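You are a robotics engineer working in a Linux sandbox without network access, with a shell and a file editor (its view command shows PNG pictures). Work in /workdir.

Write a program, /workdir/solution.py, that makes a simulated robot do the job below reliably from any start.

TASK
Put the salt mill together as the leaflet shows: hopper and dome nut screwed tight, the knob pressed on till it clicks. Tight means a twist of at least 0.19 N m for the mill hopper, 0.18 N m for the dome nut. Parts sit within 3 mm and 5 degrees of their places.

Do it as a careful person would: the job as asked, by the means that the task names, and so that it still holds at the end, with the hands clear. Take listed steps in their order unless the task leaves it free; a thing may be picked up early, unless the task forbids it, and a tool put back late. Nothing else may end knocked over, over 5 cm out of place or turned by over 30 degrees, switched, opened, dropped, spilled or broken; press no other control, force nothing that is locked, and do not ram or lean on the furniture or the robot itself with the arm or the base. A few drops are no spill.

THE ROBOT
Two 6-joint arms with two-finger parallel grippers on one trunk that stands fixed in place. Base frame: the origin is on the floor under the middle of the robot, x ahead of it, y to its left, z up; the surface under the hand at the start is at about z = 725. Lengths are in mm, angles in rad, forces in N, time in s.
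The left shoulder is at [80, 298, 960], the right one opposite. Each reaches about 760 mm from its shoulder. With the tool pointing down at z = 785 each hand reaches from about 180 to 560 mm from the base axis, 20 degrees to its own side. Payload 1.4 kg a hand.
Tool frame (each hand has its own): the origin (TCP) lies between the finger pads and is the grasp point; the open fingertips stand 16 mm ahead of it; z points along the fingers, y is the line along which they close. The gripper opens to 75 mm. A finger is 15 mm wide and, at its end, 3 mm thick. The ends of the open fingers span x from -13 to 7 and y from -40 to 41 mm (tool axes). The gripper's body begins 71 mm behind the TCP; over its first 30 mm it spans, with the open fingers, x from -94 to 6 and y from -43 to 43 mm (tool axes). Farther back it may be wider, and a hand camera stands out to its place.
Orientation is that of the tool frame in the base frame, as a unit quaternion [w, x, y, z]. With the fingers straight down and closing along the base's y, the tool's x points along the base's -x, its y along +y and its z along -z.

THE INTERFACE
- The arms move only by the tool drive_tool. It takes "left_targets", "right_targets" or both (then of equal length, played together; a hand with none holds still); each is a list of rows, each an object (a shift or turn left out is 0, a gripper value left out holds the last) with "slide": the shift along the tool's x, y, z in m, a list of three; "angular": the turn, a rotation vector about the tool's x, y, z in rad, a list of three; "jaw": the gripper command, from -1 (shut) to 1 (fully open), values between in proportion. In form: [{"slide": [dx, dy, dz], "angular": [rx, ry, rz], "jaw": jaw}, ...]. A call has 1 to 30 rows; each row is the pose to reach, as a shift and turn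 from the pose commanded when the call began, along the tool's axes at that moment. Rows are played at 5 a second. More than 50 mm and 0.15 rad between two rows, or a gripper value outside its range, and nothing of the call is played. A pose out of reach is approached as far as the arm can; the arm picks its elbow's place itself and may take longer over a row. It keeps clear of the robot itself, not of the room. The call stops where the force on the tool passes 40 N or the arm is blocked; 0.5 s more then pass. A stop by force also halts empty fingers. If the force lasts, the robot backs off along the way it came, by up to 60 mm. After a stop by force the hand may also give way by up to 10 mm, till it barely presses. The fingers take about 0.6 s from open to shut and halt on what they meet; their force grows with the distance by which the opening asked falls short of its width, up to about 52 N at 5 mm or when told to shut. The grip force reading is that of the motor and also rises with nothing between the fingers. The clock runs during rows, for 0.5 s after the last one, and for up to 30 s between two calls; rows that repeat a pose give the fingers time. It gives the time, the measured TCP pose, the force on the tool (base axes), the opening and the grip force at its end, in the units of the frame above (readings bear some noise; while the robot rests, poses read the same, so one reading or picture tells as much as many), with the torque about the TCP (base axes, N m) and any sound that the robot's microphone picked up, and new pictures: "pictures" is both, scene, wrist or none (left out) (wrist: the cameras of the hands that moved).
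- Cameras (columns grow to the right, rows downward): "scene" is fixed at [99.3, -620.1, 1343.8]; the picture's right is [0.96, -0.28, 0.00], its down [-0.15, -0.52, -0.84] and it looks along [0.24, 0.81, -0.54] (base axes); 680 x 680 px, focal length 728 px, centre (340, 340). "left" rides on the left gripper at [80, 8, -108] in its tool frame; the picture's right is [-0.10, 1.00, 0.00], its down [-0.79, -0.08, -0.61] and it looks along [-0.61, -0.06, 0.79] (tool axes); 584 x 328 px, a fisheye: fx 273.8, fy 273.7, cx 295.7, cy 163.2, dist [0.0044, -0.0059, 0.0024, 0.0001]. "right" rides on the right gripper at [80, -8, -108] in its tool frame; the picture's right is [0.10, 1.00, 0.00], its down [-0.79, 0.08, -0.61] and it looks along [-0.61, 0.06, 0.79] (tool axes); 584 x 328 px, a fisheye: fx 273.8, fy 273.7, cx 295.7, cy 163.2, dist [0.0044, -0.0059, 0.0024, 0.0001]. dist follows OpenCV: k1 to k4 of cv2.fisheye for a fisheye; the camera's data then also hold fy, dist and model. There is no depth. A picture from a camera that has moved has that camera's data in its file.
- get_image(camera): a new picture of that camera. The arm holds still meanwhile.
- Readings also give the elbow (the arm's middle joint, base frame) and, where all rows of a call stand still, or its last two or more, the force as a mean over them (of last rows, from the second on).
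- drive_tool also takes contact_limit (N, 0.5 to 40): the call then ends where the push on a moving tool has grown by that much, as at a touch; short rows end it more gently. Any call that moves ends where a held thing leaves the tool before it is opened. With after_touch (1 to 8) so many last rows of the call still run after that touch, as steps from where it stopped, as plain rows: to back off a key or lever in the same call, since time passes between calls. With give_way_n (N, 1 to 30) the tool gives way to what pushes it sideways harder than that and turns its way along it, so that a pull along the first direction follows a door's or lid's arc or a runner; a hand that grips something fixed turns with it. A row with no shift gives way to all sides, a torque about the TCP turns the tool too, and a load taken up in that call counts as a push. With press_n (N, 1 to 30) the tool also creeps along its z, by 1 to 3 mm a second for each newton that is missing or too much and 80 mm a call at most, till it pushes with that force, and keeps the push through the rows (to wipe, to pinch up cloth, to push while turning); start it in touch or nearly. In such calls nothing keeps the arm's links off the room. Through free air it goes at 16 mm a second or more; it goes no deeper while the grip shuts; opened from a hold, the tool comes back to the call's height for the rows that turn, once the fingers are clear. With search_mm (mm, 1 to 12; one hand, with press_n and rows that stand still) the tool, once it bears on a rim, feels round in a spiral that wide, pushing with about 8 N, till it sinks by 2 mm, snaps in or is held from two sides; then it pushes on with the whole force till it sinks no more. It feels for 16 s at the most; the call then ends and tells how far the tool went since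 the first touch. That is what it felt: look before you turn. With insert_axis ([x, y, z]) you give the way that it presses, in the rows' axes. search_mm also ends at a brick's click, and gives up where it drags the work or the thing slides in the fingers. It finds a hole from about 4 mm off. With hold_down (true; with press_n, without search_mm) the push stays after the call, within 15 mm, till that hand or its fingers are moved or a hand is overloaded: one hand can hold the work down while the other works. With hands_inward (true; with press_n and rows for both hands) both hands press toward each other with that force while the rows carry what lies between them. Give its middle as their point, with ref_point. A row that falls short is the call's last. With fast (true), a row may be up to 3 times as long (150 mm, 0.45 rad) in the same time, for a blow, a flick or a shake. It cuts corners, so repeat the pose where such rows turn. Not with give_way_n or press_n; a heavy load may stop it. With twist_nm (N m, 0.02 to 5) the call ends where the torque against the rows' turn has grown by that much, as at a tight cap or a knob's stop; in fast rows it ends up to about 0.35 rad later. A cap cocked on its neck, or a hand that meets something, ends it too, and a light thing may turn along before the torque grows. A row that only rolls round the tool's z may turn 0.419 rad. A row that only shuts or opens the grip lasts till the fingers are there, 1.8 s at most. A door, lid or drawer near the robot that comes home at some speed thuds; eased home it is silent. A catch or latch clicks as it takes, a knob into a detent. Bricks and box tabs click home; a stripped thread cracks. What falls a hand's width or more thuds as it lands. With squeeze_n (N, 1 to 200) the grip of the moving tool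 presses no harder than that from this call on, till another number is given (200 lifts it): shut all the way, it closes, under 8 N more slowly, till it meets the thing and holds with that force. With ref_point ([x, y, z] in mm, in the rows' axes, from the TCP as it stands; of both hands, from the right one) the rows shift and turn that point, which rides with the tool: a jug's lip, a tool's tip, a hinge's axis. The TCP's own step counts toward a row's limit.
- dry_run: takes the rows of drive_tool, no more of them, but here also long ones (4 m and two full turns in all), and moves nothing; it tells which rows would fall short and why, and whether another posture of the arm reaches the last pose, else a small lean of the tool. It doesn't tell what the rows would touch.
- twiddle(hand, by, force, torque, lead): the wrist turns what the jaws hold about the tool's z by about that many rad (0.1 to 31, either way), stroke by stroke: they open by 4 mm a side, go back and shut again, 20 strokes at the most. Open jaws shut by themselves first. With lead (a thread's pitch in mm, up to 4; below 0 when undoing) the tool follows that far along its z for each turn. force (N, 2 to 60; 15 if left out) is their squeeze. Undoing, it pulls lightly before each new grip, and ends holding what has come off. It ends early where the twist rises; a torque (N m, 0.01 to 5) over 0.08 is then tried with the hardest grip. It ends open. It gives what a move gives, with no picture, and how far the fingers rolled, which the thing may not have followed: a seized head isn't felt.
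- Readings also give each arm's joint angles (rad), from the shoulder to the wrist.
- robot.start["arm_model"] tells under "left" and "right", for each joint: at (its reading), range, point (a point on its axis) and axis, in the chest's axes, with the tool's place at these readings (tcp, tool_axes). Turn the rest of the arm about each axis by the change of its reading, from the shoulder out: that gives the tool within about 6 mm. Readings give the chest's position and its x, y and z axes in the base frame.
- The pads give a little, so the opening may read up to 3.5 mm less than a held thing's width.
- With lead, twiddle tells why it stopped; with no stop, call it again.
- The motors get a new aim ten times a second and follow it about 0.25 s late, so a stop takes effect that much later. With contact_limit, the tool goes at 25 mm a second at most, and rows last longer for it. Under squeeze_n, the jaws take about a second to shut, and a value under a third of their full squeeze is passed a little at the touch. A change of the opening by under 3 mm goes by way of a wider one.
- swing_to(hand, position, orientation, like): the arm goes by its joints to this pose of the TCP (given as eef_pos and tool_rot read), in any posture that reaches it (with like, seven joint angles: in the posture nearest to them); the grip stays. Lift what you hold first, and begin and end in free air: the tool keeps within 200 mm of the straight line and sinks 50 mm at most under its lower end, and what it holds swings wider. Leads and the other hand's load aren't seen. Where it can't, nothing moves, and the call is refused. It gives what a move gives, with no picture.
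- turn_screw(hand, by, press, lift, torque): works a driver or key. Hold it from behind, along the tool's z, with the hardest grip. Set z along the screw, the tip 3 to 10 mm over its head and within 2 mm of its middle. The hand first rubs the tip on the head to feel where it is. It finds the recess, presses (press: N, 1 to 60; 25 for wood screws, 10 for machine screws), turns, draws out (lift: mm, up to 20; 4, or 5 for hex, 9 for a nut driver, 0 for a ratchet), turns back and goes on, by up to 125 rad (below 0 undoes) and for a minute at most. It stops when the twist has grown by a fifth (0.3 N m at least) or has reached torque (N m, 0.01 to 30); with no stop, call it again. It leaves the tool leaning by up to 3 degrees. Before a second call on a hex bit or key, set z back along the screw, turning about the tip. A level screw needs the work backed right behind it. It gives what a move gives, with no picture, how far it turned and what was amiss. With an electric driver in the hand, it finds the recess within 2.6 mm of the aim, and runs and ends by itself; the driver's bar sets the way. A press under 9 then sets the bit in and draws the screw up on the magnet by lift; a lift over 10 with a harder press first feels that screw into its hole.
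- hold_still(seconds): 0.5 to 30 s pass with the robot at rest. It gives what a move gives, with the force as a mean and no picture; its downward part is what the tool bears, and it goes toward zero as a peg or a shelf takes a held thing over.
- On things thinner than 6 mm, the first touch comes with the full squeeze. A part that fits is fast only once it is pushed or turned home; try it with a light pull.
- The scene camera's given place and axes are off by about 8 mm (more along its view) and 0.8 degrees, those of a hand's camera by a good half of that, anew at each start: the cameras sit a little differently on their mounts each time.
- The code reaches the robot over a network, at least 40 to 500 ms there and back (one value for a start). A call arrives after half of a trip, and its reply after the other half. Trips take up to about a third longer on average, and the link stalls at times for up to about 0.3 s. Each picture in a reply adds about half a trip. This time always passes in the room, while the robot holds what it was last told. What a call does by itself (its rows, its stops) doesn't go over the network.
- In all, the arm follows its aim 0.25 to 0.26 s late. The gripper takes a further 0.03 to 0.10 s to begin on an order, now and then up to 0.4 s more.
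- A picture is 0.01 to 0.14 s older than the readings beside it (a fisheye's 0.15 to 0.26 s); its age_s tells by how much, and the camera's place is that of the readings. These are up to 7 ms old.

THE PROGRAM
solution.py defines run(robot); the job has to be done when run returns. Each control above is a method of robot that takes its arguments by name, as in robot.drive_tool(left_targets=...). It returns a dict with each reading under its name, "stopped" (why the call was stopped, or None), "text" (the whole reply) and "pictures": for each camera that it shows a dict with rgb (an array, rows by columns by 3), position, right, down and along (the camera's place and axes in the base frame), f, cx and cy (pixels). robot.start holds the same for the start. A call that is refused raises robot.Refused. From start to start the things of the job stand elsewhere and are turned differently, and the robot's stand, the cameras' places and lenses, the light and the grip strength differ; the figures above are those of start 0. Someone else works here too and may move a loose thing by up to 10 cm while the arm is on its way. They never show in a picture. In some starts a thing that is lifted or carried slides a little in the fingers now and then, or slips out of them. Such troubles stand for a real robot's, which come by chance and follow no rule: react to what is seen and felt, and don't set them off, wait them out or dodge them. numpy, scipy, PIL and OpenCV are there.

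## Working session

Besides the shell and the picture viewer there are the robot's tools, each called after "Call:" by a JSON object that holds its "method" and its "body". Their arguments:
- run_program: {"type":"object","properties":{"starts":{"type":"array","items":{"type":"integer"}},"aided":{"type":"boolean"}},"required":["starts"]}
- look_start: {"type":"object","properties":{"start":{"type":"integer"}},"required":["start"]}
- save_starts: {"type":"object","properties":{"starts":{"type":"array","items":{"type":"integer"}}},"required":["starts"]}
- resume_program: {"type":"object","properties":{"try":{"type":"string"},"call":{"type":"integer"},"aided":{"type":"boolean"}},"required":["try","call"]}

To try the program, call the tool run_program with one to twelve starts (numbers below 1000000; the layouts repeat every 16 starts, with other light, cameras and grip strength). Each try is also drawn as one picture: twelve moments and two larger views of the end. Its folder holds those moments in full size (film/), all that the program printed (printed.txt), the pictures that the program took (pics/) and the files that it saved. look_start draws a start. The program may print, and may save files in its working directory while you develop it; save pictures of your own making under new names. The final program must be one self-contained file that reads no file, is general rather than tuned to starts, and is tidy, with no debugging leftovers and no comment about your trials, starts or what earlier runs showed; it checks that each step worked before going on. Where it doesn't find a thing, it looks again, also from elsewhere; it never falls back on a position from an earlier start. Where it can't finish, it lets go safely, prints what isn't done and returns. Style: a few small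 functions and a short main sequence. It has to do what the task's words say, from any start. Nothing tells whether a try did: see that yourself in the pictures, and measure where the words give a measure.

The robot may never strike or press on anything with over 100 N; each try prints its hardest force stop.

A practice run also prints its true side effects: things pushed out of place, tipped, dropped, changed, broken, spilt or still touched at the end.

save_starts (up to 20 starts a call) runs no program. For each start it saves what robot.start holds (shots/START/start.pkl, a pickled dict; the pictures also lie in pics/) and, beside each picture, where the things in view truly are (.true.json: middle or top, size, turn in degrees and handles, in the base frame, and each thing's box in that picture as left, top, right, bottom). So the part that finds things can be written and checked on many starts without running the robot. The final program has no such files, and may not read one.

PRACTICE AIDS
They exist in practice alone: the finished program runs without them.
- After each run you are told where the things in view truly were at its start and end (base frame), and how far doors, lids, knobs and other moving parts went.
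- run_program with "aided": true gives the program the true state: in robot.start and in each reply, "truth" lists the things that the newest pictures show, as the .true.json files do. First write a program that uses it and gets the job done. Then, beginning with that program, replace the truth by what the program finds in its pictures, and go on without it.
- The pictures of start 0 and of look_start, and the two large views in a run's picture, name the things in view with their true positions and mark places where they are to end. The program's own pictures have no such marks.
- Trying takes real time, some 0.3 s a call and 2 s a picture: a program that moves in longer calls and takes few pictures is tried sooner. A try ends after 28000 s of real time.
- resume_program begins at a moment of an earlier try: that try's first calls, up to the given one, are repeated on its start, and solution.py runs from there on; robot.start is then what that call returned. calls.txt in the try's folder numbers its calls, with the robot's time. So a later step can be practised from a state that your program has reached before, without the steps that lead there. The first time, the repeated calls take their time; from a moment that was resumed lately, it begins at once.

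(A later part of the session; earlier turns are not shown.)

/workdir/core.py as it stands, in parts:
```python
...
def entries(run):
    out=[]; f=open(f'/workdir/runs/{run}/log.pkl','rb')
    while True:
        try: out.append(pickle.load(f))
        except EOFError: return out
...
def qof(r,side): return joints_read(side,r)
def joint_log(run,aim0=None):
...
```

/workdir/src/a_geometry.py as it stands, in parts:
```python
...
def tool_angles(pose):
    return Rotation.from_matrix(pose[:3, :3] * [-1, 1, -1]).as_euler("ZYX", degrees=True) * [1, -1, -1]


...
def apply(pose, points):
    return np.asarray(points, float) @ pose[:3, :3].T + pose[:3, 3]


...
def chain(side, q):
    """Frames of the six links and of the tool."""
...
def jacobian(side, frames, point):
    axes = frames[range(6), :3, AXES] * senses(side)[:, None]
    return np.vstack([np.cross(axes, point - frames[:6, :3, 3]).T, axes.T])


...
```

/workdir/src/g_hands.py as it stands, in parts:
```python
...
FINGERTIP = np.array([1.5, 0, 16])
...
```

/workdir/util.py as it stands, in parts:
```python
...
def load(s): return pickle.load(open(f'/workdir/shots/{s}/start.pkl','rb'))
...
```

```bash
cd /workdir; cat runs/020_start3/trace.txt | tr -s ' ' | sed 's/true//g; s/\.0\b//g' | grep -v stroke | cut -c1-250 | awk 'NR<40 || NR>1000'; grep -c . runs/020_start3/trace.txt
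```

```text
[680 1365s] restored /workdir/runs/018_start3/ck_680.key 0.7999999999999545
[683 1374s] measure base 8 q0.57 d [-2.9 3.3 -0.2] r [-0. -0. 0.] at [465.3 14.5 724.8] 4 sup [23] ([473, 23] y-86 t0 z725)
[688 1383s] stop at [472.1 -55.5 893.1]
[690 1390s] measure base 8 q0.57 d [ 0.9 -0.4 0.2] r [-0. -0. -1.9] at [466.2 14.1 725.2] 2 sup [73] ([473, 23] y-86 t0 z725)
[773 1687s] torque ['dome nut', 'crank'] 0.094 -16.9 [-5.4, -23.5, 12.1, -14.7, -15.4, -19.3] [3.9, -17, 3.2, -7.2, -0.9, 5.6] ([475, 24] y-167 t1 z896) ([482, -9] y-78 t1 z884)
[774 1688s] torque ['dome nut', 'crank'] 0.098 -18.6 [-4.7, -23.8, 12.3, -14.4, -14, -20.2] [3.9, -17, 3.2, -7.2, -0.9, 5.6] ([475, 24] y-168 t1 z896) ([482, -9] y-78 t1 z884)
[775 1690s] torque ['dome nut', 'crank'] 0.138 -20.2 [-4.9, -21, 7.5, -10.6, -15.5, -23.7] [3.9, -17, 3.2, -7.2, -0.9, 5.6] ([475, 24] y-170 t1 z896) ([482, -9] y-78 t1 z884)
[776 1691s] torque ['dome nut', 'crank'] 0.166 -21.6 [-5.3, -21.6, 8.6, -11.2, -16.8, -26.1] [3.9, -17, 3.2, -7.2, -0.9, 5.6] ([475, 24] y-171 t1 z896) ([482, -9] y-78 t1 z884)
[777 1692s] torque ['dome nut', 'crank'] 0.161 -23 [-5.1, -22.5, 10, -12.6, -16.5, -25.7] [3.9, -17, 3.2, -7.2, -0.9, 5.6] ([475, 24] y-173 t1 z896) ([482, -9] y-78 t1 z884)
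[778 1694s] torque ['dome nut', 'crank'] 0.163 -24.5 [-5.4, -23.7, 12.2, -13.8, -17, -25.7] [3.9, -17, 3.2, -7.2, -0.9, 5.6] ([475, 24] y-174 t1 z896) ([482, -9] y-78 t1 z884)
[779 1695s] torque ['dome nut', 'crank'] 0.15 -26 [-5.3, -21.3, 7.1, -9.9, -16.3, -24.7] [3.9, -17, 3.2, -7.2, -0.9, 5.6] ([475, 24] y-176 t1 z896) ([482, -9] y-78 t1 z884)
[780 1696s] torque ['dome nut', 'crank'] 0.157 -27.4 [-5.1, -18.6, 2, -5.8, -15.9, -25.5] [3.9, -17, 3.2, -7.2, -0.9, 5.6] ([475, 24] y-177 t1 z896) ([482, -9] y-78 t1 z884)
[781 1698s] torque ['dome nut', 'crank'] 0.17 -28.7 [-5, -15.7, -3.2, -1.8, -16.1, -26.8] [3.9, -17, 3.2, -7.2, -0.9, 5.6] ([475, 24] y-179 t1 z896) ([482, -9] y-78 t1 z884)
[782 1699s] torque ['dome nut', 'crank'] 0.168 -30.1 [-5.1, -16.7, -1.8, -3.4, -15.9, -26.7] [3.9, -17, 3.2, -7.2, -0.9, 5.6] ([475, 24] y180 t1 z896) ([482, -9] y-78 t1 z884)
[783 1700s] torque ['dome nut', 'crank'] 0.196 -31.3 [-5.1, -13.7, -6.6, 1.1, -16.1, -29.5] [3.9, -17, 3.2, -7.2, -0.9, 5.6] ([475, 24] y179 t1 z896) ([482, -9] y-78 t1 z884)
[784 1702s] torque ['dome nut', 'crank'] 0.188 -32.6 [-5.2, -14.2, -6.1, 0.3, -16.3, -28.6] [3.9, -17, 3.2, -7.2, -0.9, 5.6] ([475, 24] y177 t1 z896) ([482, -9] y-78 t1 z884)
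[785 1703s] torque ['dome nut', 'crank'] 0.215 -33.7 [-5.2, -14.4, -5.8, -0.2, -16.1, -31.4] [3.9, -17, 3.2, -7.2, -0.9, 5.6] ([475, 24] y176 t1 z896) ([482, -9] y-78 t1 z884)
[786 1704s] torque ['dome nut', 'crank'] 0.172 -35 [-4.4, -14.6, -5.3, 0.3, -14.8, -27.4] [3.9, -17, 3.2, -7.2, -0.9, 5.6] ([475, 24] y175 t1 z896) ([482, -9] y-78 t1 z884)
[787 1706s] torque ['dome nut', 'crank'] 0.192 -36.2 [-3.8, -14.4, -6.1, 1.2, -14.2, -29.8] [3.9, -17, 3.2, -7.2, -0.9, 5.6] ([475, 24] y174 t1 z896) ([482, -9] y-78 t1 z884)
[788 1707s] torque ['dome nut', 'crank'] 0.18 -37.6 [-4.2, -14.3, -6.2, 0.7, -14.6, -28.3] [3.9, -17, 3.2, -7.2, -0.9, 5.6] ([475, 24] y172 t1 z896) ([482, -9] y-78 t1 z884)
[789 1708s] torque ['dome nut', 'crank'] 0.197 -38.7 [-3.5, -13.2, -8.3, 3.2, -13.9, -30.4] [3.9, -17, 3.2, -7.2, -0.9, 5.6] ([475, 24] y171 t1 z896) ([482, -9] y-79 t1 z884)
[790 1710s] torque ['dome nut', 'crank'] 0.173 -40.1 [-3.5, -13, -8.9, 3, -12.9, -28.3] [3.9, -17, 3.2, -7.2, -0.9, 5.6] ([475, 24] y170 t1 z896) ([482, -9] y-79 t1 z884)
[791 1711s] torque ['dome nut', 'crank'] 0.179 -41.4 [-3.4, -12.7, -9.5, 3.2, -13.3, -28.7] [3.9, -17, 3.2, -7.2, -0.9, 5.6] ([475, 24] y169 t1 z896) ([482, -9] y-79 t1 z884)
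[792 1712s] torque ['dome nut', 'crank'] 0.183 -42.7 [-3.2, -11.4, -12.3, 5.4, -13.2, -29.1] [3.9, -17, 3.2, -7.2, -0.9, 5.6] ([475, 24] y167 t1 z896) ([482, -9] y-79 t1 z884)
[793 1714s] torque ['dome nut', 'crank'] 0.177 -44 [-2.7, -10.5, -13.7, 6.5, -12.1, -28.9] [3.9, -17, 3.2, -7.2, -0.9, 5.6] ([475, 24] y166 t1 z896) ([482, -9] y-79 t1 z884)
[794 1715s] torque ['dome nut', 'crank'] 0.188 -45.3 [-3, -9.3, -16, 8.3, -12.4, -29.9] [3.9, -17, 3.2, -7.2, -0.9, 5.6] ([475, 24] y165 t1 z896) ([482, -9] y-79 t1 z884)
[795 1716s] torque ['dome nut', 'crank'] 0.182 -46.6 [-2.7, -8.2, -18, 9.7, -11.9, -29.4] [3.9, -17, 3.2, -7.2, -0.9, 5.6] ([475, 24] y163 t1 z896) ([482, -9] y-79 t1 z884)
[796 1718s] torque ['dome nut', 'crank'] 0.201 -47.8 [-2.3, -7.1, -19.8, 11.8, -11.8, -31.4] [3.9, -17, 3.2, -7.2, -0.9, 5.6] ([475, 24] y162 t1 z896) ([482, -9] y-79 t1 z884)
[797 1719s] torque ['dome nut', 'crank'] 0.212 -49 [-3.3, -5.9, -22.2, 13.1, -13, -32] [3.9, -17, 3.2, -7.2, -0.9, 5.6] ([475, 24] y161 t1 z896) ([482, -9] y-79 t1 z884)
[798 1720s] torque ['dome nut', 'crank'] 0.217 -50 [-2.4, -5.3, -23.9, 15.1, -13, -32.6] [3.9, -17, 3.2, -7.2, -0.9, 5.6] ([475, 24] y160 t0 z896) ([482, -9] y-79 t1 z884)
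[799 1722s] torque ['dome nut', 'crank'] 0.182 -51.4 [-2.4, -3.8, -26.5, 16.9, -12.7, -29.1] [3.9, -17, 3.2, -7.2, -0.9, 5.6] ([475, 24] y158 t0 z896) ([482, -9] y-79 t1 z884)
[800 1723s] torque ['dome nut', 'crank'] 0.18 -52.7 [-2.2, -2.1, -29.8, 19.1, -12.3, -29] [3.9, -17, 3.2, -7.2, -0.9, 5.6] ([475, 24] y157 t0 z896) ([481, -9] y-79 t0 z884)
[801 1724s] torque ['dome nut', 'crank'] 0.18 -54 [-1.9, -0.5, -32.5, 21.4, -12.1, -29.1] [3.9, -17, 3.2, -7.2, -0.9, 5.6] ([475, 25] y156 t0 z896) ([481, -9] y-79 t0 z884)
[802 1725s] torque ['dome nut', 'crank'] 0.238 -55 [-2.5, 1.7, -36.3, 24.7, -13.4, -34.3] [3.9, -17, 3.2, -7.2, -0.9, 5.6] ([475, 25] y155 t0 z896) ([481, -9] y-79 t0 z884)
[803 1727s] torque ['dome nut', 'crank'] 0.216 -56.1 [-2.3, 3.6, -39.6, 26.6, -14.2, -31.9] [3.9, -17, 3.2, -7.2, -0.9, 5.6] ([475, 25] y154 t0 z896) ([481, -9] y-79 t0 z884)
[818 1760s] torque ['dome nut', 'crank'] 0.235 -16 [-4.1, 0.5, -15.3, 15.7, -13.8, -34.1] [3.9, -17, 3.2, -7.2, -0.9, 5.6] ([476, 24] y125 t1 z896) ([482, -10] y-79 t1 z883)
[819 1761s] torque ['dome nut', 'crank'] 0.241 -16.9 [-2.9, -1, -13.1, 14.1, -12.7, -35.1] [3.9, -17, 3.2, -7.2, -0.9, 5.6] ([476, 24] y125 t1 z896) ([482, -10] y-79 t1 z883)
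[820 1762s] torque ['dome nut', 'crank'] 0.268 -17.7 [-3.1, -2.3, -10.6, 11.7, -12.8, -37.9] [3.9, -17, 3.2, -7.2, -0.9, 5.6] ([476, 24] y124 t1 z896) ([482, -10] y-80 t1 z883)
[821 1764s] torque ['dome nut', 'crank'] 0.258 -18.5 [-2.2, -3, -9.2, 11, -10.9, -37.6] [3.9, -17, 3.2, -7.2, -0.9, 5.6] ([476, 24] y123 t1 z896) ([482, -9] y-80 t1 z883)
202
```

View /workdir/runs/020_start3/film.png

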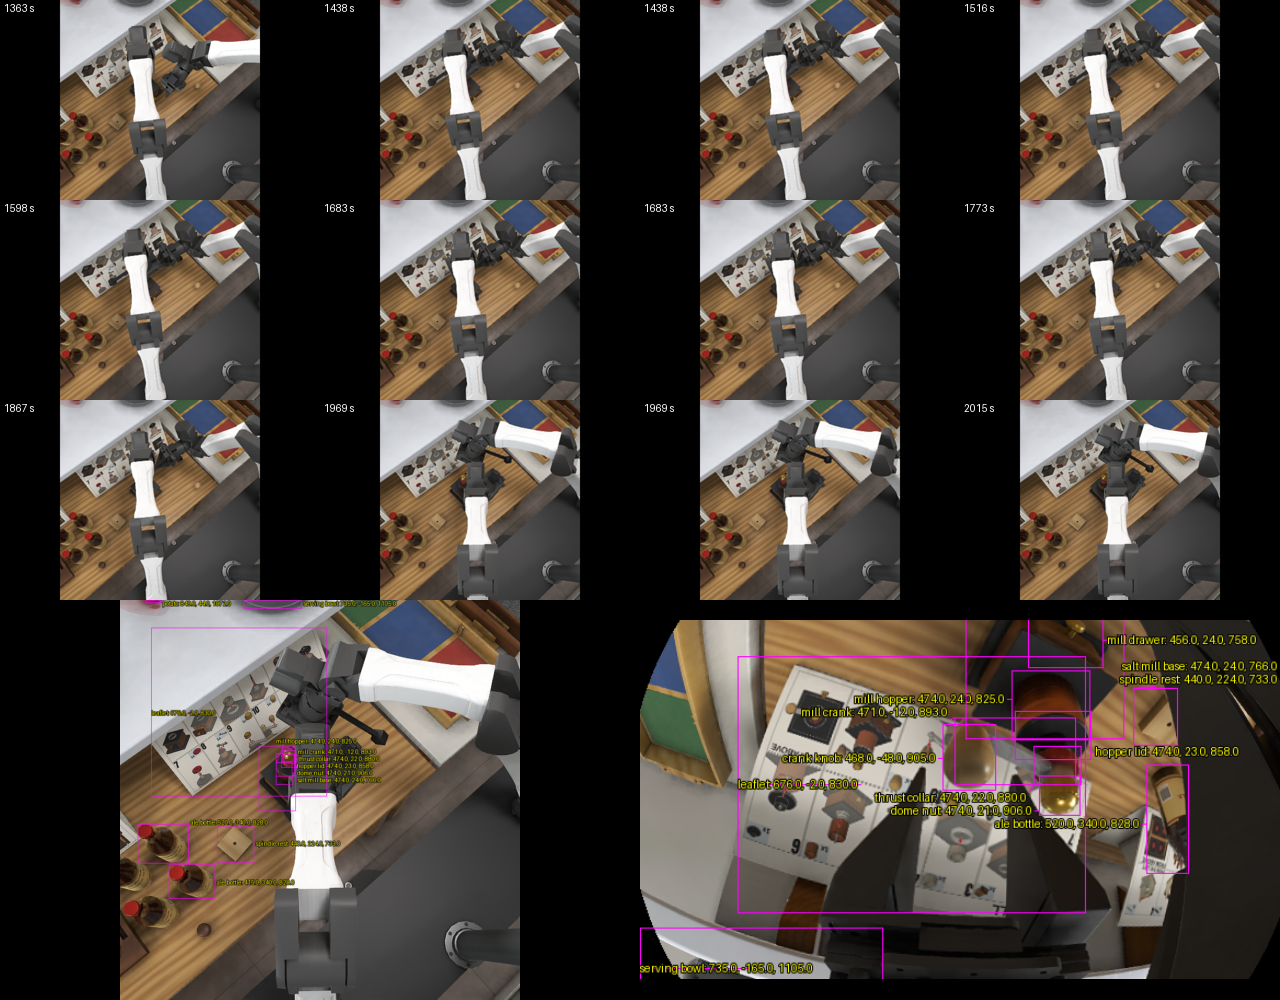

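```bash
cd /workdir && cat runs/020_start3/trace.txt | tr -s ' ' | sed 's/true//g; s/\.0\b//g' | grep stroke | cut -c1-200; cat runs/020_start3/trace.txt | tr -s ' ' | sed 's/true//g; s/\.0\b//g' | grep torque | awk 'NR>34 && NR%4==0' | sed 's/\[3.9, -17, 3.2, -7.2, -0.9, 5.6\]//; s/torque ..dome nut., .crank..//' | cut -c1-250;  cat runs/020_start3/trace.txt | tr -s ' ' | sed 's/true//g; s/\.0\b//g' | awk -F'[[ ]' '$2>=918' | cut -c1-250
```

```text
[688 1383s] strokes ['dome nut'] 34.8 -35.2 -100.2 [0, 20, -0] ([473, 23] y-63 t0 z902)
[695 1405s] stroke ['dome nut', 'spindle', 'crank'] 0.375 0.1 [1.7, -6.9, 21.1] [472.1, -55.5, 893.1] ([477, 22] y-63 t2 z902) ([475, 23] y-105 t2 z787) ([510, 31] y15 t10 z875)
[700 1422s] stroke ['dome nut', 'spindle', 'crank'] 0.8 25.1 [-1.2, -3.4, -1.7] [472.1, -55.5, 893.1] ([474, 24] y162 t1 z902) ([473, 24] y177 t1 z787) ([490, -7] y-63 t8 z877)
[704 1438s] stroke ['dome nut', 'spindle', 'crank'] 1.1 25.4 [-0.8, -0.5, -2.4] [472.1, -55.5, 893.1] ([474, 24] y27 t1 z901) ([473, 24] y161 t1 z787) ([487, -8] y-68 t2 z885)
[709 1454s] stroke ['dome nut', 'spindle', 'crank'] 1.5 25.4 [0, -1.8, -4.5] [472.1, -55.5, 893.1] ([475, 24] y-108 t1 z901) ([474, 24] y158 t1 z787) ([487, -8] y-69 t1 z885)
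[714 1472s] stroke ['dome nut', 'spindle', 'crank'] 1.9 25 [-1.6, -4.3, -0] [472.1, -55.5, 893.1] ([474, 23] y118 t0 z901) ([474, 24] y158 t0 z787) ([487, -8] y-68 t0 z885)
[718 1487s] stroke ['dome nut', 'spindle', 'crank'] 2.2 25.4 [-1, -1.8, -3.1] [472.1, -55.5, 893.1] ([474, 24] y-17 t0 z900) ([474, 24] y157 t0 z787) ([487, -8] y-68 t1 z885)
[721 1501s] stroke ['dome nut', 'spindle', 'crank'] 2.6 25 [-0.7, -2.4, -1.7] [472.1, -55.5, 893.1] ([475, 24] y-150 t1 z900) ([474, 24] y157 t1 z787) ([487, -8] y-69 t1 z884)
[725 1516s] stroke ['dome nut', 'spindle', 'crank'] 3 25.4 [-0.4, -2.5, -1.9] [472.1, -55.5, 893.1] ([475, 24] y78 t1 z899) ([474, 24] y158 t1 z787) ([487, -8] y-69 t1 z884)
[728 1530s] stroke ['dome nut', 'spindle', 'crank'] 3.4 25.4 [-0.7, -2, -2.9] [472.1, -55.5, 893.1] ([474, 24] y-55 t1 z899) ([474, 24] y158 t1 z787) ([487, -8] y-69 t1 z884)
[733 1546s] stroke ['dome nut', 'spindle', 'crank'] 3.8 25.9 [-0.2, -2.4, -6.4] [472.1, -55.5, 893.1] ([475, 24] y172 t1 z899) ([474, 24] y157 t1 z787) ([487, -8] y-69 t1 z883)
[738 1563s] stroke ['dome nut', 'spindle', 'crank'] 4.1 25.6 [-1.9, -3.5, -0.3] [472.1, -55.5, 893.1] ([473, 23] y40 t0 z898) ([473, 24] y158 t0 z787) ([486, -8] y-68 t1 z883)
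[743 1582s] stroke ['dome nut', 'spindle', 'crank'] 4.5 23.9 [-0.7, -3.3, -3.9] [472.1, -55.5, 893.1] ([475, 24] y-76 t1 z898) ([474, 24] y157 t1 z787) ([481, -10] y-79 t4 z879)
[746 1598s] stroke ['dome nut', 'spindle', 'crank'] 4.9 23.9 [-1.8, -2.9, -1.2] [472.1, -55.5, 893.1] ([473, 24] y151 t0 z898) ([473, 24] y156 t0 z787) ([481, -10] y-77 t3 z880)
[750 1614s] stroke ['dome nut', 'spindle', 'crank'] 5.2 23.6 [-1.8, -3.7, -2.7] [472.1, -55.5, 893.1] ([473, 24] y15 t0 z897) ([473, 24] y155 t0 z787) ([481, -10] y-77 t2 z881)
[754 1629s] stroke ['dome nut', 'spindle', 'crank'] 5.6 23.7 [-1.6, -2.1, -1.3] [472.1, -55.5, 893.1] ([473, 23] y-120 t0 z897) ([473, 24] y154 t0 z787) ([481, -10] y-77 t2 z881)
[757 1643s] stroke ['dome nut', 'spindle', 'crank'] 6 23.6 [-1.3, -5.5, 4.4] [472.1, -55.5, 893.1] ([474, 21] y105 t1 z896) ([474, 23] y152 t1 z787) ([482, -12] y-77 t2 z881)
[761 1658s] stroke ['dome nut', 'spindle', 'crank'] 6.4 23.9 [-1.2, -3.9, -1.7] [472.1, -55.5, 893.1] ([474, 23] y-29 t0 z896) ([474, 24] y152 t0 z787) ([482, -10] y-77 t2 z882)
[764 1672s] stroke ['dome nut', 'spindle', 'crank'] 6.8 23.5 [0.1, -4.1, -0.9] [472.1, -55.5, 893.1] ([475, 23] y-163 t1 z896) ([475, 23] y150 t1 z787) ([482, -10] y-78 t1 z883)
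[810 1746s] stroke ['dome nut', 'spindle', 'crank'] 7.1 25.7 [0.2, -4, -4.5] [472.1, -55.5, 893.1] ([476, 24] y123 t1 z896) ([475, 24] y146 t1 z787) ([481, -9] y-82 t1 z884)
[880 1849s] stroke ['dome nut', 'spindle', 'crank'] 7.5 24.8 [-3.6, -1.3, -6.7] [472.1, -55.5, 893.1] ([477, 25] y89 t2 z895) ([475, 24] y146 t2 z787) ([482, -9] y-80 t2 z883)
[822 1765s]  0.258 -19.3 [-2.3, -3.3, -8.4, 10.3, -11, -37.5]  ([476, 24] y122 t1 z896) ([482, -10] y-80 t1 z883)
[826 1770s]  0.277 -22.5 [-1.6, -5.6, -4.4, 7, -9.9, -39.9]  ([476, 24] y119 t1 z896) ([481, -10] y-81 t1 z883)
[830 1775s]  0.252 -25.8 [-0.4, -7.5, -0.2, 4, -8.8, -37.8]  ([476, 24] y116 t1 z896) ([481, -10] y-82 t1 z883)
[834 1780s]  0.259 -28.9 [-0.7, -7.9, 0.3, 4.5, -9.3, -38.4]  ([477, 24] y113 t1 z896) ([481, -10] y-82 t1 z883)
[838 1786s]  0.27 -32.2 [-1.3, -5.4, -4.5, 8.4, -10.3, -39.1]  ([477, 24] y110 t1 z896) ([481, -10] y-83 t1 z883)
[842 1791s]  0.283 -35.2 [-0.7, -4.2, -6.7, 10.2, -10.3, -40.5]  ([477, 24] y107 t1 z896) ([481, -10] y-83 t1 z883)
[846 1796s]  0.274 -38.2 [-0.5, -2.7, -9.3, 12.1, -9.1, -40]  ([477, 24] y104 t1 z896) ([480, -10] y-83 t1 z883)
[850 1802s]  0.284 -41.2 [-1.4, -0.6, -13.8, 15.8, -10.1, -40.6]  ([477, 24] y101 t1 z896) ([480, -10] y-84 t1 z883)
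[854 1807s]  0.273 -44.3 [-0.5, 0.9, -16.8, 19.2, -8.9, -39.8]  ([477, 24] y98 t1 z896) ([480, -10] y-84 t1 z883)
[858 1812s]  0.29 -47.2 [-0.6, 5.4, -24.6, 25.4, -10.4, -41]  ([477, 24] y95 t1 z896) ([480, -10] y-84 t1 z883)
[862 1817s]  0.281 -50.2 [-0, 9.3, -31.9, 31.6, -9.5, -40.3]  ([477, 24] y92 t1 z896) ([480, -10] y-84 t1 z883)
[866 1822s]  0.285 -53.2 [0.8, 13.9, -40.5, 38.5, -7.3, -41.4]  ([477, 24] y89 t1 z896) ([480, -10] y-85 t1 z883)
[870 1827s]  0.297 -56.4 [0.5, 16.5, -45.5, 42.4, -9.2, -41.8]  ([477, 24] y86 t1 z896) ([480, -10] y-85 t1 z883)
[888 1862s]  0.171 -18 [-2.7, -33.9, 21.2, -16.7, -17.3, -26.4]  ([476, 25] y88 t1 z896) ([481, -8] y-81 t1 z884)
[892 1867s]  0.274 -22 [-4, -30.4, 13.2, -6.6, -22, -35.2]  ([477, 25] y85 t1 z895) ([481, -8] y-83 t1 z884)
[896 1872s]  0.258 -25.6 [-2.1, -26.8, 6.9, 0.7, -20.2, -34.2]  ([477, 25] y82 t2 z895) ([480, -9] y-84 t2 z884)
[900 1878s]  0.133 -30.7 [-1.4, -28.6, 9.8, -0.5, -15.3, -23.2]  ([478, 25] y80 t2 z895) ([480, -9] y-85 t2 z884)
[904 1883s]  0.256 -34.1 [-1.8, -28.9, 10.9, -1.2, -16.6, -35.3]  ([478, 25] y78 t2 z895) ([480, -9] y-85 t2 z884)
[908 1888s]  0.257 -37 [-0.5, -27.6, 8.9, 0.8, -15.7, -35.7]  ([478, 25] y75 t2 z895) ([480, -9] y-86 t2 z884)
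[912 1894s]  0.24 -40.3 [0.8, -26.2, 5.3, 4.2, -11.2, -35.7]  ([478, 25] y72 t2 z895) ([479, -9] y-87 t2 z884)
[916 1899s]  0.32 -42.9 [1.2, -23.8, 0.9, 8.5, -12.8, -43.2]  ([478, 25] y70 t2 z895) ([478, -9] y-89 t2 z883)
[923 1907s] measure base 8 q0.53 d [ 1.7 -1.3 -1.3] r [-0. -0. 0.4] at [468. 12.8 723.7] 2 sup [174] ([474, 24] y-86 t0 z725)
[923 1907s] watcher [] [-1.1, 3.1, 2] 0.53 26
[923 1907s] measure crank 1 q0.64 d [-0.2 0.6 0.8] r [ 0. 2.6 -3.6] at [467.7 13.4 883.4] -85 sup [174, 26] ([478, -10] y-83 t0 z884)
[923 1907s] measure dome nut 1 q0.73 d [0.1 0.2 0.6] r [ 0.3 -0.2 -0. ] at [468.1 13. 895.3] 2 sup [174, 26] ([474, 24] y76 t0 z896)
[925 1914s] CHECKPOINT screwed call 925 real 1522 cpu 10
[928 1925s] measure knob 1 q0.79 d [ 1.3 -1.3 0.5] r [0. 0. 0.] at [ 316.4 -197.8 725.5] 0 sup [9] ([326, -189] y-23 t0 z725)
[936 1936s] grip knob 1 q0.69 d [ 1.2 1.3 -1.3] r [0.1 0. 0. ] at [ 317.4 -198.1 724. ] -0 sup [5] ([327, -191] y-23 t1 z725)
[939 1950s] arm right [32.8 19.5 -0.2] [array([32.8, 19.5, -0.2]), array([-91.8, 49.4, 0.4])]
[942 1953s] measure base 8 q0.52 d [-0.6 1.4 -0.3] r [-0. -0. 0.2] at [467.3 14.2 724.7] 2 sup [101] ([474, 24] y-86 t0 z725)
[942 1953s] watcher [] [-0.6, 0.1, 1.4] 0.605 24
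[942 1953s] measure crank 1 q0.66 d [-0.1 0.4 -0.4] r [ 0.4 -0.4 0.1] at [467.3 14.7 883.3] -84 sup [101, 24] ([478, -10] y-83 t0 z884)
[942 1953s] grip knob 1 q0.74 d [-0.2 -0.2 1.2] r [ 0.3 -0.8 -0. ] at [471.6 -53.7 904.7] 17 sup [101, 24] ([479, -44] y-5 t1 z904)
[951 1964s] measure base 8 q0.53 d [ 0.2 0.5 -1.2] r [-0. -0. 0.1] at [467.5 14.7 723.8] 2 sup [95] ([474, 24] y-86 t0 z725)
[951 1964s] watcher [] [-0.2, -0.7, 2.2] 0.666 30
[951 1964s] measure crank 1 q0.64 d [-0.1 0.3 -0.1] r [ 0. -0.9 -0.4] at [467.5 15. 882.7] -85 sup [95, 30] ([478, -10] y-83 t0 z884)
[951 1964s] grip knob 1 q0.73 d [ 0.1 0.2 -0.2] r [0.1 0. 0. ] at [474.5 -54.7 906.4] 17 sup [95, 30] ([482, -45] y-5 t1 z906)
[953 1970s] over ['knob'] 178 [0, 0, 0] [0.4, 0.3, 3.2] ([482, -45] y-5 t1 z903)
[954 1971s] dipped ['knob', 'spindle'] [-0.539, -0.055, 0.528] ([481, -45] y-5 t1 z902) ([474, 24] y142 t1 z787)
[955 1972s] again ['knob', 'spindle'] [-0.47, -0.022, -0.659] ([481, -45] y-5 t1 z901) ([474, 24] y141 t0 z787)
[958 1976s] over ['knob'] 178 [0, 0, 0] [0.1, 0.2, 4.4] ([482, -45] y-5 t1 z906)
[959 1978s] dipped ['knob', 'spindle'] [-0.4, -0.2, -1.7] ([481, -45] y-5 t1 z900) ([474, 24] y141 t0 z787)
[960 1979s] again ['knob', 'spindle'] [-1, -0.5, -7.5] ([481, -45] y-5 t2 z893) ([474, 24] y140 t0 z787)
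[961 1981s] EXTRA heard snap
[961 1981s] lowered ['knob'] 1.3 [0.8, 0.4] ([482, -46] y-5 t1 z889)
[962 1982s] lowered ['knob'] 1 [0.9, 0.5] ([482, -46] y-5 t1 z889)
[964 1982s] measure base 8 q0.51 d [ 0.4 -0.5 -0.5] r [ 0. 0. -0.1] at [467.9 14.2 724.5] 2 sup [78] ([474, 24] y-86 t0 z725)
[964 1982s] watcher [] [-1, 0.2, 1.9] 0.695 27
[964 1982s] measure crank 1 q0.69 d [ 0.3 -0.6 0.1] r [ 0.6 -0.5 -1.6] at [468.2 13.6 883.7] -86 sup [78, 27] ([478, -10] y-85 t1 z883)
[964 1982s] grip knob 1 q0.59 d [-0.7 -0.3 0.1] r [-0.6 1.7 -0. ] at [473.6 -56. 889.9] 17 sup [78, 27] ([482, -46] y-5 t1 z889)
[965 1986s] press ['knob', 'crank', 'base', 'lid'] 4 164.6 [-0.155, -0.082, -0.593] [3.4, 1.3, 9.2] ([482, -46] y-5 t1 z889) ([478, -11] y-84 t1 z883) ([474, 24] y-86 t0 z725) ([474, 24] y-82 t0 z846)
[966 1988s] press ['knob', 'crank', 'base', 'lid'] 8 162.1 [-1.7, -1, -3] [4.9, 0.6, 12.3] ([482, -49] y-5 t2 z887) ([478, -13] y-84 t2 z881) ([474, 24] y-86 t0 z725) ([474, 23] y-82 t1 z846)
[967 1989s] press ['knob', 'crank', 'base', 'lid'] 12 159.6 [-1.7, -1.6, -5.5] [3.2, -0.6, 16.8] ([482, -50] y-5 t2 z887) ([478, -14] y-84 t3 z881) ([474, 24] y-86 t0 z725) ([474, 23] y-82 t3 z846)
[968 1990s] press ['knob', 'crank', 'base', 'lid'] 16 158.1 [-2.3, -2.1, -7] [-4, -2.7, 17.3] ([482, -50] y-5 t3 z886) ([478, -14] y-84 t3 z880) ([474, 24] y-86 t0 z725) ([474, 23] y-82 t3 z846)
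[969 1991s] press ['knob', 'crank', 'base', 'lid'] 20 156.9 [-2.8, -2.6, -8.2] [-0.3, -2.5, 22.8] ([482, -50] y-5 t3 z886) ([478, -14] y-84 t3 z880) ([474, 24] y-86 t0 z725) ([474, 22] y-83 t3 z846)
[970 1993s] press ['knob', 'crank', 'base', 'lid'] 24 153.2 [-3.3, -2.9, -11.8] [-0.5, -2.3, 27.9] ([482, -50] y-5 t3 z886) ([478, -14] y-84 t3 z880) ([474, 24] y-86 t0 z725) ([474, 22] y-83 t3 z846)
[971 1994s] press ['knob', 'crank', 'base', 'lid'] 28 149.4 [-3.2, -2.8, -15.7] [0.3, -1.8, 31.2] ([482, -50] y-5 t3 z886) ([478, -14] y-84 t3 z880) ([474, 24] y-86 t0 z725) ([474, 22] y-83 t3 z846)
[972 1995s] STOPPED stopped in row 2 (right hand): the arm was blocked; the commanded pose is now the measured one
[972 1995s] EXTRA stops so far 1
[973 1996s] EXTRA stops so far 1
[974 1998s] EXTRA stops so far 1
[976 1998s] measure base 8 q0.41 d [-0.4 -0. -0.5] r [ 0. 0. -0.] at [467.6 14.2 724.5] 2 sup [93] ([474, 24] y-86 t0 z725)
[976 1998s] watcher [] [-1.7, -2.1, 1.6] 0.355 22
[976 1998s] measure crank 1 q0.62 d [ 1.3 -0.9 -0.3] r [1.9 0.6 0.1] at [468.9 13.3 883.2] -86 sup [93, 22] ([479, -13] y-83 t3 z881)
[976 1998s] grip knob 1 q0.73 d [ 1.9 1.3 -0.6] r [ 1. -1.3 -0. ] at [476.9 -58.2 886.8] 16 sup [93, 22] ([483, -50] y-5 t3 z887)
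[977 2002s] EXTRA stops so far 1
[977 2002s] CHECKPOINT pressed call 977 real 1721 cpu 20
[978 2005s] EXTRA stops so far 1
[978 2005s] swung ['knob', 'crank', 'spindle', 'dome nut'] ([475, -49] y-11 t2 z887) ([474, -13] y-89 t2 z881) ([474, 23] y136 t2 z787) ([474, 21] y70 t2 z896)
[979 2007s] EXTRA stops so far 1
[979 2007s] swung ['knob', 'crank', 'spindle', 'dome nut'] ([467, -49] y-17 t2 z887) ([470, -12] y-95 t2 z881) ([474, 23] y130 t2 z787) ([473, 21] y64 t2 z896)
[980 2008s] EXTRA stops so far 1
[981 2009s] EXTRA stops so far 1
[982 2011s] EXTRA stops so far 1
[984 2011s] measure base 8 q0.50 d [ 1.4 0.2 -2. ] r [0. 0. 0.6] at [469. 14.4 723. ] 3 sup [85] ([474, 24] y-86 t0 z725)
[984 2011s] watcher [] [-0.4, -3.5, 1.9] 0.552 30
[984 2011s] measure knob 1 q0.65 d [-1.4 0.7 -2.5] r [3.5 0.1 0. ] at [464.8 -54.8 884.5] 5 sup [85, 30] ([468, -48] y-17 t2 z888)
[984 2011s] height ['knob', 'crank', 'spindle'] 161.5 ([468, -48] y-17 t2 z888) ([471, -12] y-95 t2 z882) ([475, 23] y130 t2 z787)
[985 2015s] EXTRA stops so far 1
[985 2015s] CHECKPOINT knob call 985 real 1747 cpu 21
[985 2015s] END real 1747 cpu 21
```

```bash
cd /workdir && cat > t.py <<'EOF'
from core import *
D=pickle.load(open('runs/018_start3/ck_680.pkl','rb'))
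L=joint_log('020_start3',{s:a['aim'] for s,a in D['arms'].items()})
last=[l for l in L if l['side']=='right' and l['n']<700][-1]; aim=last['aims'][-1]
LL={l['n']:l for l in L}
for e in entries('020_start3'):
    if e['kind']=='call' and 'right_eef_pos' in e['reply'] and e['n'] in (688,700,704,738,743,757,764,772,776,783,796,803,806,810,817,820,830,850,870,874,880,887,892,900,908,916,917,918,919,920):
        r=e['reply']; q=qof(r,'right'); F=chain('right',q); tip=apply(F[6],FINGERTIP); J=jacobian('right',F,tip)
        T={t['name']:t for t in r.get('truth') or []}
        c=T.get('mill crank'); 
        print(e['n'],tip.round(1),((aim-q)*1000).round(0),'F5 %.2f'%((aim-q)[4]*10/np.linalg.norm(J[:3,4])*1000),r['right_force'],r['right_torque'],'| L',r['left_force'],r['left_torque'],r['left_grip_width'],c and c['yaw'])
EOF
python3 t.py
```

```text
688 [474.2 -32.  897.6] [  4. -17.   3.  -7.  -1.   6.] F5 -0.05 [-0.3, 0.7, -2.2] [0.01, 0.03, 0.0] | L [0.8, -0.6, -2.0] [0.06, -0.02, 0.04] 39.0 15.0
700 [475.4 -31.3 899.8] [  3. -16.   8.  -7.  -1.   6.] F5 -0.05 [0.0, -0.2, -0.9] [0.02, 0.02, 0.04] | L [-9.8, 4.5, 0.3] [-0.01, -0.08, 0.04] 25.1 -63.0
704 [475.3 -31.2 900.2] [  3. -15.   8.  -8.  -0.   7.] F5 -0.00 [1.8, -0.4, -0.8] [-0.02, 0.0, 0.03] | L [-9.6, 4.0, -0.8] [0.02, -0.08, 0.1] 25.4 -68.0
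738 [475.3 -30.9 901.6] [  2. -11.   8.  -9.  -1.   7.] F5 -0.06 [-0.5, -0.8, -0.1] [0.03, -0.05, -0.02] | L [-9.1, 3.9, 2.4] [0.01, 0.01, 0.08] 25.6 -68.0
743 [473.5 -30.2 902.3] [  2. -10.   8. -11.   9.   7.] F5 0.47 [-0.2, -0.8, -0.3] [0.0, 0.02, -0.02] | L [-7.6, 3.8, 0.6] [-0.01, -0.1, 0.11] 23.9 -79.0
757 [474.4 -30.3 902.8] [  2. -10.   9.  -9.   7.   7.] F5 0.36 [0.5, -0.8, -0.1] [-0.01, 0.01, 0.03] | L [-10.8, 4.7, 2.7] [0.0, 0.03, 0.07] 23.6 -77.0
764 [474.4 -29.9 903.6] [ 1. -9. 10. -8.  8.  8.] F5 0.44 [0.0, 0.5, -0.1] [-0.02, -0.09, -0.04] | L [-9.2, 3.7, 1.8] [0.01, -0.01, 0.14] 23.5 -78.0
772 [474.8 -29.8 904.3] [ 2. -9. 10. -2.  8.  7.] F5 0.46 [0.2, -0.3, 1.0] [0.02, 0.02, -0.03] | L [-2.2, 1.8, 0.0] [-0.03, -0.04, 0.0] 23.7 -78.0
776 [474.6 -29.9 904.3] [ 2. -9. 10. -4. 10.  8.] F5 0.53 [-1.0, -1.3, 0.3] [0.04, -0.07, -0.03] | L [5.7, -4.9, 1.0] [0.01, 0.1, 0.15] 23.7 -78.0
783 [474.3 -29.9 904. ] [ 2. -9.  9. -4. 10.  7.] F5 0.56 [-1.2, 0.1, 0.5] [0.02, -0.07, -0.05] | L [8.5, -5.4, 2.6] [0.08, 0.12, 0.18] 23.7 -78.0
796 [473.4 -29.7 904.1] [ 2. -9.  9. -5. 14.  8.] F5 0.74 [-1.0, -0.6, 0.4] [0.0, -0.09, -0.08] | L [-2.4, 0.3, -0.1] [-0.05, 0.04, 0.23] 23.7 -79.0
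803 [472.4 -29.5 904.3] [ 1. -8.  8. -6. 18.  7.] F5 0.98 [-1.5, -0.4, 0.2] [0.0, -0.08, -0.06] | L [-5.9, 3.1, -0.3] [-0.06, 0.06, 0.25] 23.9 -79.0
806 [473.8 -29.9 903.8] [ 1. -8.  8. -6. 10.  7.] F5 0.52 [-0.3, 0.0, -0.1] [0.04, 0.03, 0.05] | L [2.7, -0.9, 1.0] [-0.01, 0.03, 0.08] 42.0 -78.0
810 [470.8 -29.3 904.3] [  2.  -8.   8. -11.  25.   7.] F5 1.38 [-1.3, -0.3, 0.7] [0.01, -0.08, 0.0] | L [-8.6, 4.4, -0.3] [0.0, -0.03, 0.23] 25.7 -82.0
817 [474.1 -30.1 904. ] [ 2. -8.  8. -6.  9.  7.] F5 0.47 [-1.0, -0.4, 0.1] [0.05, 0.02, 0.05] | L [3.1, -2.8, 1.7] [0.04, 0.02, 0.0] 24.6 -78.0
820 [473.2 -29.9 904.1] [ 2. -8.  8. -7. 14.  7.] F5 0.74 [-1.1, -0.4, 0.6] [-0.02, -0.17, -0.09] | L [3.4, -3.3, 0.9] [-0.02, 0.1, 0.29] 24.6 -80.0
830 [471.3 -29.7 904. ] [  2.  -7.   7. -11.  22.   7.] F5 1.19 [-2.0, -0.9, 0.0] [-0.04, -0.15, -0.07] | L [5.2, -4.5, 1.2] [-0.04, 0.07, 0.32] 24.6 -82.0
850 [469.  -29.4 903.7] [  2.  -7.   5. -13.  31.   5.] F5 1.70 [-2.3, -1.6, -0.1] [0.04, -0.15, -0.04] | L [1.5, -1.9, -0.6] [-0.14, 0.04, 0.31] 24.7 -84.0
870 [467.4 -29.2 903.9] [  2.  -7.   5. -17.  38.   5.] F5 2.06 [-2.4, -1.4, 1.3] [-0.02, -0.11, -0.09] | L [-4.5, 1.2, -3.9] [-0.09, 0.03, 0.35] 24.7 -85.0
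874 [471.4 -30.3 902.8] [  2.  -7.   4. -13.  15.   5.] F5 0.81 [-1.8, -0.5, 0.5] [0.03, 0.07, 0.08] | L [1.1, -1.6, 0.5] [0.0, 0.04, 0.1] 42.9 -81.0
880 [471.8 -29.8 904.6] [ 2. -6.  6. -8. 19.  5.] F5 1.02 [-0.5, 0.2, 0.3] [-0.01, -0.01, -0.01] | L [-0.5, -0.3, 1.0] [0.06, -0.05, 0.03] 24.8 -80.0
887 [470.9 -29.6 904.7] [ 2. -6.  6. -8. 24.  6.] F5 1.31 [-0.7, -0.9, 0.5] [-0.02, -0.06, -0.06] | L [7.6, -7.0, 1.8] [0.08, 0.13, 0.17] 24.3 -80.0
892 [469.4 -29.3 904.8] [ 2. -6.  5. -9. 31.  4.] F5 1.67 [-0.5, -0.9, -0.4] [0.01, -0.15, -0.03] | L [7.9, -6.8, 1.4] [0.01, 0.02, 0.26] 23.8 -83.0
900 [467.9 -29.3 904.5] [  2.  -6.   4. -11.  37.   4.] F5 2.05 [-0.9, -1.3, 0.4] [0.01, -0.06, 0.01] | L [6.5, -4.3, 0.8] [-0.01, 0.01, 0.21] 23.4 -85.0
908 [466.2 -29.2 904.5] [  3.  -6.   3. -13.  45.   4.] F5 2.44 [-1.3, -2.4, 1.2] [0.0, -0.13, -0.07] | L [5.4, -3.6, -1.1] [-0.05, 0.08, 0.31] 23.3 -86.0
916 [463.2 -28.8 904.8] [  3.  -5.   1. -16.  59.   0.] F5 3.20 [-1.8, -1.9, 1.5] [-0.04, -0.16, -0.11] | L [4.6, -2.7, -0.4] [-0.06, 0.01, 0.36] 23.3 -89.0
917 [462.8 -28.7 904.8] [  3.  -5.   2. -18.  60.  -0.] F5 3.29 [-2.3, -2.5, 0.7] [-0.01, -0.21, -0.1] | L [4.0, -3.5, -1.4] [-0.12, 0.07, 0.42] 23.3 -89.0
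918 [462.8 -28.7 904.8] [  3.  -5.   2. -18.  60.  -0.] F5 3.29 [-2.4, -2.5, -0.1] [0.01, -0.08, 0.0] | L [5.5, -3.2, 0.7] [0.01, -0.03, 0.13] 23.3 -89.0
919 [467.4 -30.  903.4] [  3.  -5.   2. -16.  34.   1.] F5 1.86 [-0.7, -0.9, 1.3] [0.06, 0.07, 0.05] | L [-0.7, -0.3, 0.1] [0.01, -0.01, 0.0] 42.2 -83.0
920 [467.8 -30.  903.4] [  3.  -5.   1. -14.  31.   0.] F5 1.71 [0.2, -0.4, 0.8] [0.0, 0.04, 0.05] | L [-8.4, 4.8, -3.0] [-0.03, -0.04, 0.05] 42.2 -83.0
```

```bash
cd /workdir && cat > t.py <<'EOF'
from core import *
D=pickle.load(open('runs/018_start3/ck_680.pkl','rb'))
L=joint_log('020_start3',{s:a['aim'] for s,a in D['arms'].items()})
for l in L:
    if l['side']=='left' and (688<l['n']<705 or 757<l['n']<773):
        r=l['e']['reply']; F=chain('left',l['q']); tip=apply(F[6],FINGERTIP); T={t['name']:t for t in r.get('truth') or []}
        print(l['n'],len(l['aims']),'%.0f'%l['t'],tip.round(1),tool_angles(F[6]).round(0),((l['aims'][-1]-l['q'])*1000).round(0),r['left_force'],r['left_grip_width'],[(T[k]['centre'],T[k]['tilt'],T[k]['yaw']) for k in ('dome nut','mill crank') if k in T])
EOF
python3 t.py
```

```text
689 29 1390 [488.   14.6 924.4] [37. 20.  4.] [ -8.  57. -24.   9. -11. -11.] [-6.4, 3.7, 3.1] 42.2 [([474.0, 24.0, 912.0], 1, -63.0), ([507.0, 33.0, 893.0], 9, 15.0)]
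691 7 1394 [486.9  17.5 925.4] [38. 21.  5.] [-7. 29. -5. 47.  8.  2.] [6.9, -6.0, 7.8] 42.1 [([472.0, 27.0, 912.0], 2, -63.0), ([506.0, 35.0, 893.0], 8, 15.0)]
692 2 1396 [484.7  16.5 924.3] [38. 21.  5.] [ -3.  70. -11.  61. -16. -18.] [-7.5, 5.5, 3.5] 41.8 [([472.0, 27.0, 912.0], 2, -63.0), ([506.0, 35.0, 893.0], 8, 15.0)]
693 2 1397 [485.6  17.5 924.2] [38. 21.  5.] [-11.  68.   1.  59. -19. -20.] [-2.1, 0.5, 7.1] 41.8 [([472.0, 27.0, 912.0], 2, -63.0), ([506.0, 35.0, 893.0], 8, 15.0)]
694 2 1398 [485.3  17.8 923.9] [38. 20.  5.] [-10.  69.   7.  58. -14. -19.] [-8.2, 3.7, 3.8] 41.8 [([472.0, 27.0, 912.0], 2, -63.0), ([506.0, 35.0, 893.0], 8, 15.0)]
695 20 1405 [477.4  18.6 922.2] [-99.  23.  -1.] [ -9.  77.   6.  27.  13. -35.] [-9.3, 2.7, 7.3] 0.1 [([477.0, 22.0, 912.0], 2, -63.0), ([510.0, 31.0, 892.0], 10, 15.0)]
696 22 1411 [474.1  27.8 898. ] [35. 19. -1.] [ 2. 20. -8. 12.  9. 14.] [-8.6, 7.5, -2.4] 41.8 [([473.0, 23.0, 912.0], 0, -63.0), ([507.0, 32.0, 893.0], 8, 15.0)]
697 2 1412 [473.8  26.9 903.2] [36. 19. -1.] [ 7. -5.  5.  2. -0. 11.] [-5.5, 3.9, -2.4] 41.8 [([473.0, 23.0, 912.0], 0, -63.0), ([507.0, 32.0, 893.0], 8, 15.0)]
698 2 1414 [475.8  25.4 899.6] [36. 19. -1.] [ 8.  3.  6. -4. -1. 13.] [2.6, -2.0, 0.8] 41.8 [([473.0, 23.0, 912.0], 0, -63.0), ([507.0, 32.0, 893.0], 8, 15.0)]
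699 2 1415 [473.7  26.4 900.8] [36. 19. -1.] [  8.   1. -15.  14.  -1.   9.] [-4.7, 4.3, -3.0] 41.8 [([473.0, 23.0, 912.0], 0, -63.0), ([507.0, 32.0, 893.0], 8, 15.0)]
700 21 1422 [473.8  22.5 899.5] [-97.  21.   1.] [ -8.  41. -12.  27.  -4. -49.] [-9.8, 4.5, 0.3] 25.1 [([474.0, 24.0, 912.0], 1, 162.0), ([490.0, -7.0, 893.0], 8, -63.0)]
701 22 1428 [473.   27.4 896.9] [35. 19. -1.] [  3.  24. -16.  12.  11.  14.] [-9.2, 8.2, -3.1] 42.0 [([473.0, 24.0, 912.0], 0, 161.0), ([489.0, -7.0, 893.0], 7, -63.0)]
702 2 1429 [471.5  26.  896.4] [35. 19. -1.] [  5.  -1. -26.  17.  10.  11.] [2.6, -1.1, 0.1] 42.0 [([473.0, 24.0, 912.0], 0, 161.0), ([489.0, -7.0, 893.0], 7, -63.0)]
703 2 1430 [473.   26.3 899.1] [36. 19. -1.] [ -7.  -0. -19.  13. -12.  11.] [-5.1, 2.7, -1.8] 42.0 [([473.0, 24.0, 912.0], 0, 161.0), ([489.0, -7.0, 893.0], 7, -63.0)]
704 21 1438 [474.1  25.6 898.7] [-97.  21.   1.] [ -6.  43. -21.  25. -12. -43.] [-9.6, 4.0, -0.8] 25.4 [([474.0, 24.0, 912.0], 1, 27.0), ([487.0, -8.0, 896.0], 2, -68.0)]
758 22 1649 [472.6  26.5 894.7] [35. 19. -1.] [  2.  28. -26.  17.   5.  15.] [-8.5, 7.7, -3.0] 42.7 [([475.0, 22.0, 907.0], 1, 105.0), ([482.0, -11.0, 893.0], 2, -78.0)]
759 2 1650 [472.   25.1 897.4] [36. 19. -1.] [  4.   1. -21.  13.  -9.   9.] [-3.9, 3.6, -2.4] 42.7 [([475.0, 22.0, 907.0], 1, 105.0), ([482.0, -11.0, 893.0], 2, -78.0)]
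760 2 1651 [473.   25.8 900.9] [35. 19. -1.] [  3.  -0. -11.   7.  12. -12.] [-4.1, 3.3, -2.2] 42.7 [([475.0, 22.0, 907.0], 1, 105.0), ([482.0, -11.0, 893.0], 2, -78.0)]
761 20 1658 [473.9  22.1 899.4] [-98.  21.   1.] [-10.  46. -17.  27.  -9. -39.] [-4.3, 1.1, 2.2] 23.9 [([474.0, 23.0, 906.0], 0, -29.0), ([482.0, -10.0, 893.0], 2, -77.0)]
762 22 1664 [472.8  26.  895.4] [35. 19. -1.] [  3.  30. -29.  20.  10.  20.] [-7.7, 6.3, -2.3] 41.6 [([474.0, 23.0, 906.0], 1, -30.0), ([482.0, -10.0, 893.0], 2, -77.0)]
763 2 1665 [474.7  25.5 901.9] [36. 19. -0.] [ 5. -2. -1.  5. 12. 15.] [-2.0, 1.3, -1.6] 41.6 [([474.0, 23.0, 906.0], 1, -30.0), ([482.0, -10.0, 893.0], 2, -77.0)]
764 21 1672 [475.2  21.8 900.3] [-97.  21.   1.] [ -7.  48. -14.  33.  -5. -54.] [-9.2, 3.7, 1.8] 23.5 [([475.0, 23.0, 906.0], 1, -163.0), ([482.0, -10.0, 894.0], 1, -78.0)]
765 1 1673 [474.1  20.3 901.3] [-98.  21.   1.] [ -2.   3.  12. -11.   1.  13.] [4.1, -2.9, 3.3] 23.5 [([475.0, 23.0, 906.0], 1, -165.0), ([483.0, -11.0, 894.0], 1, -78.0)]
766 2 1675 [474.1  20.1 901.6] [-98.  21.   1.] [ -1.   3.  12. -10.   2.   9.] [-0.2, -0.7, 1.5] 41.8 [([474.0, 22.0, 906.0], 1, -164.0), ([482.0, -11.0, 894.0], 1, -77.0)]
767 14 1679 [473.3  25.  891.3] [-15.  18.  -0.] [ 7. 12. -3.  5. 10. 22.] [-7.5, 5.5, -2.1] 41.8 [([474.0, 22.0, 906.0], 1, -164.0), ([482.0, -11.0, 894.0], 1, -77.0)]
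768 2 1680 [475.9  25.6 903.7] [-13.  20.   1.] [ -4. -27.  -1.  11.   2.   4.] [3.4, -3.5, -1.0] 41.8 [([474.0, 22.0, 906.0], 1, -164.0), ([482.0, -11.0, 894.0], 1, -77.0)]
769 2 1681 [474.6  26.1 895.1] [-14.  19.  -0.] [ -1.  22.   0.  -1.  11. -12.] [-0.8, 0.8, 0.6] 41.8 [([474.0, 22.0, 906.0], 1, -164.0), ([482.0, -11.0, 894.0], 1, -77.0)]
770 2 1683 [474.   25.8 898.2] [-14.  19.  -0.] [  3. -36.  -1.   8.   2.  13.] [2.7, -0.7, -1.0] 41.8 [([474.0, 22.0, 906.0], 1, -164.0), ([482.0, -11.0, 894.0], 1, -77.0)]
771 2 1684 [474.2  25.3 903.7] [-14.  19.   0.] [  3. -26.  -2.   0.   2.  16.] [4.9, -3.1, 0.4] 41.8 [([474.0, 22.0, 906.0], 1, -164.0), ([482.0, -11.0, 894.0], 1, -77.0)]
772 2 1686 [474.   24.5 903.9] [-14.  19.   0.] [  3. -26.   0.  -0.   4.  12.] [-2.2, 1.8, 0.0] 23.7 [([475.0, 24.0, 906.0], 1, -165.0), ([482.0, -9.0, 894.0], 1, -78.0)]
```

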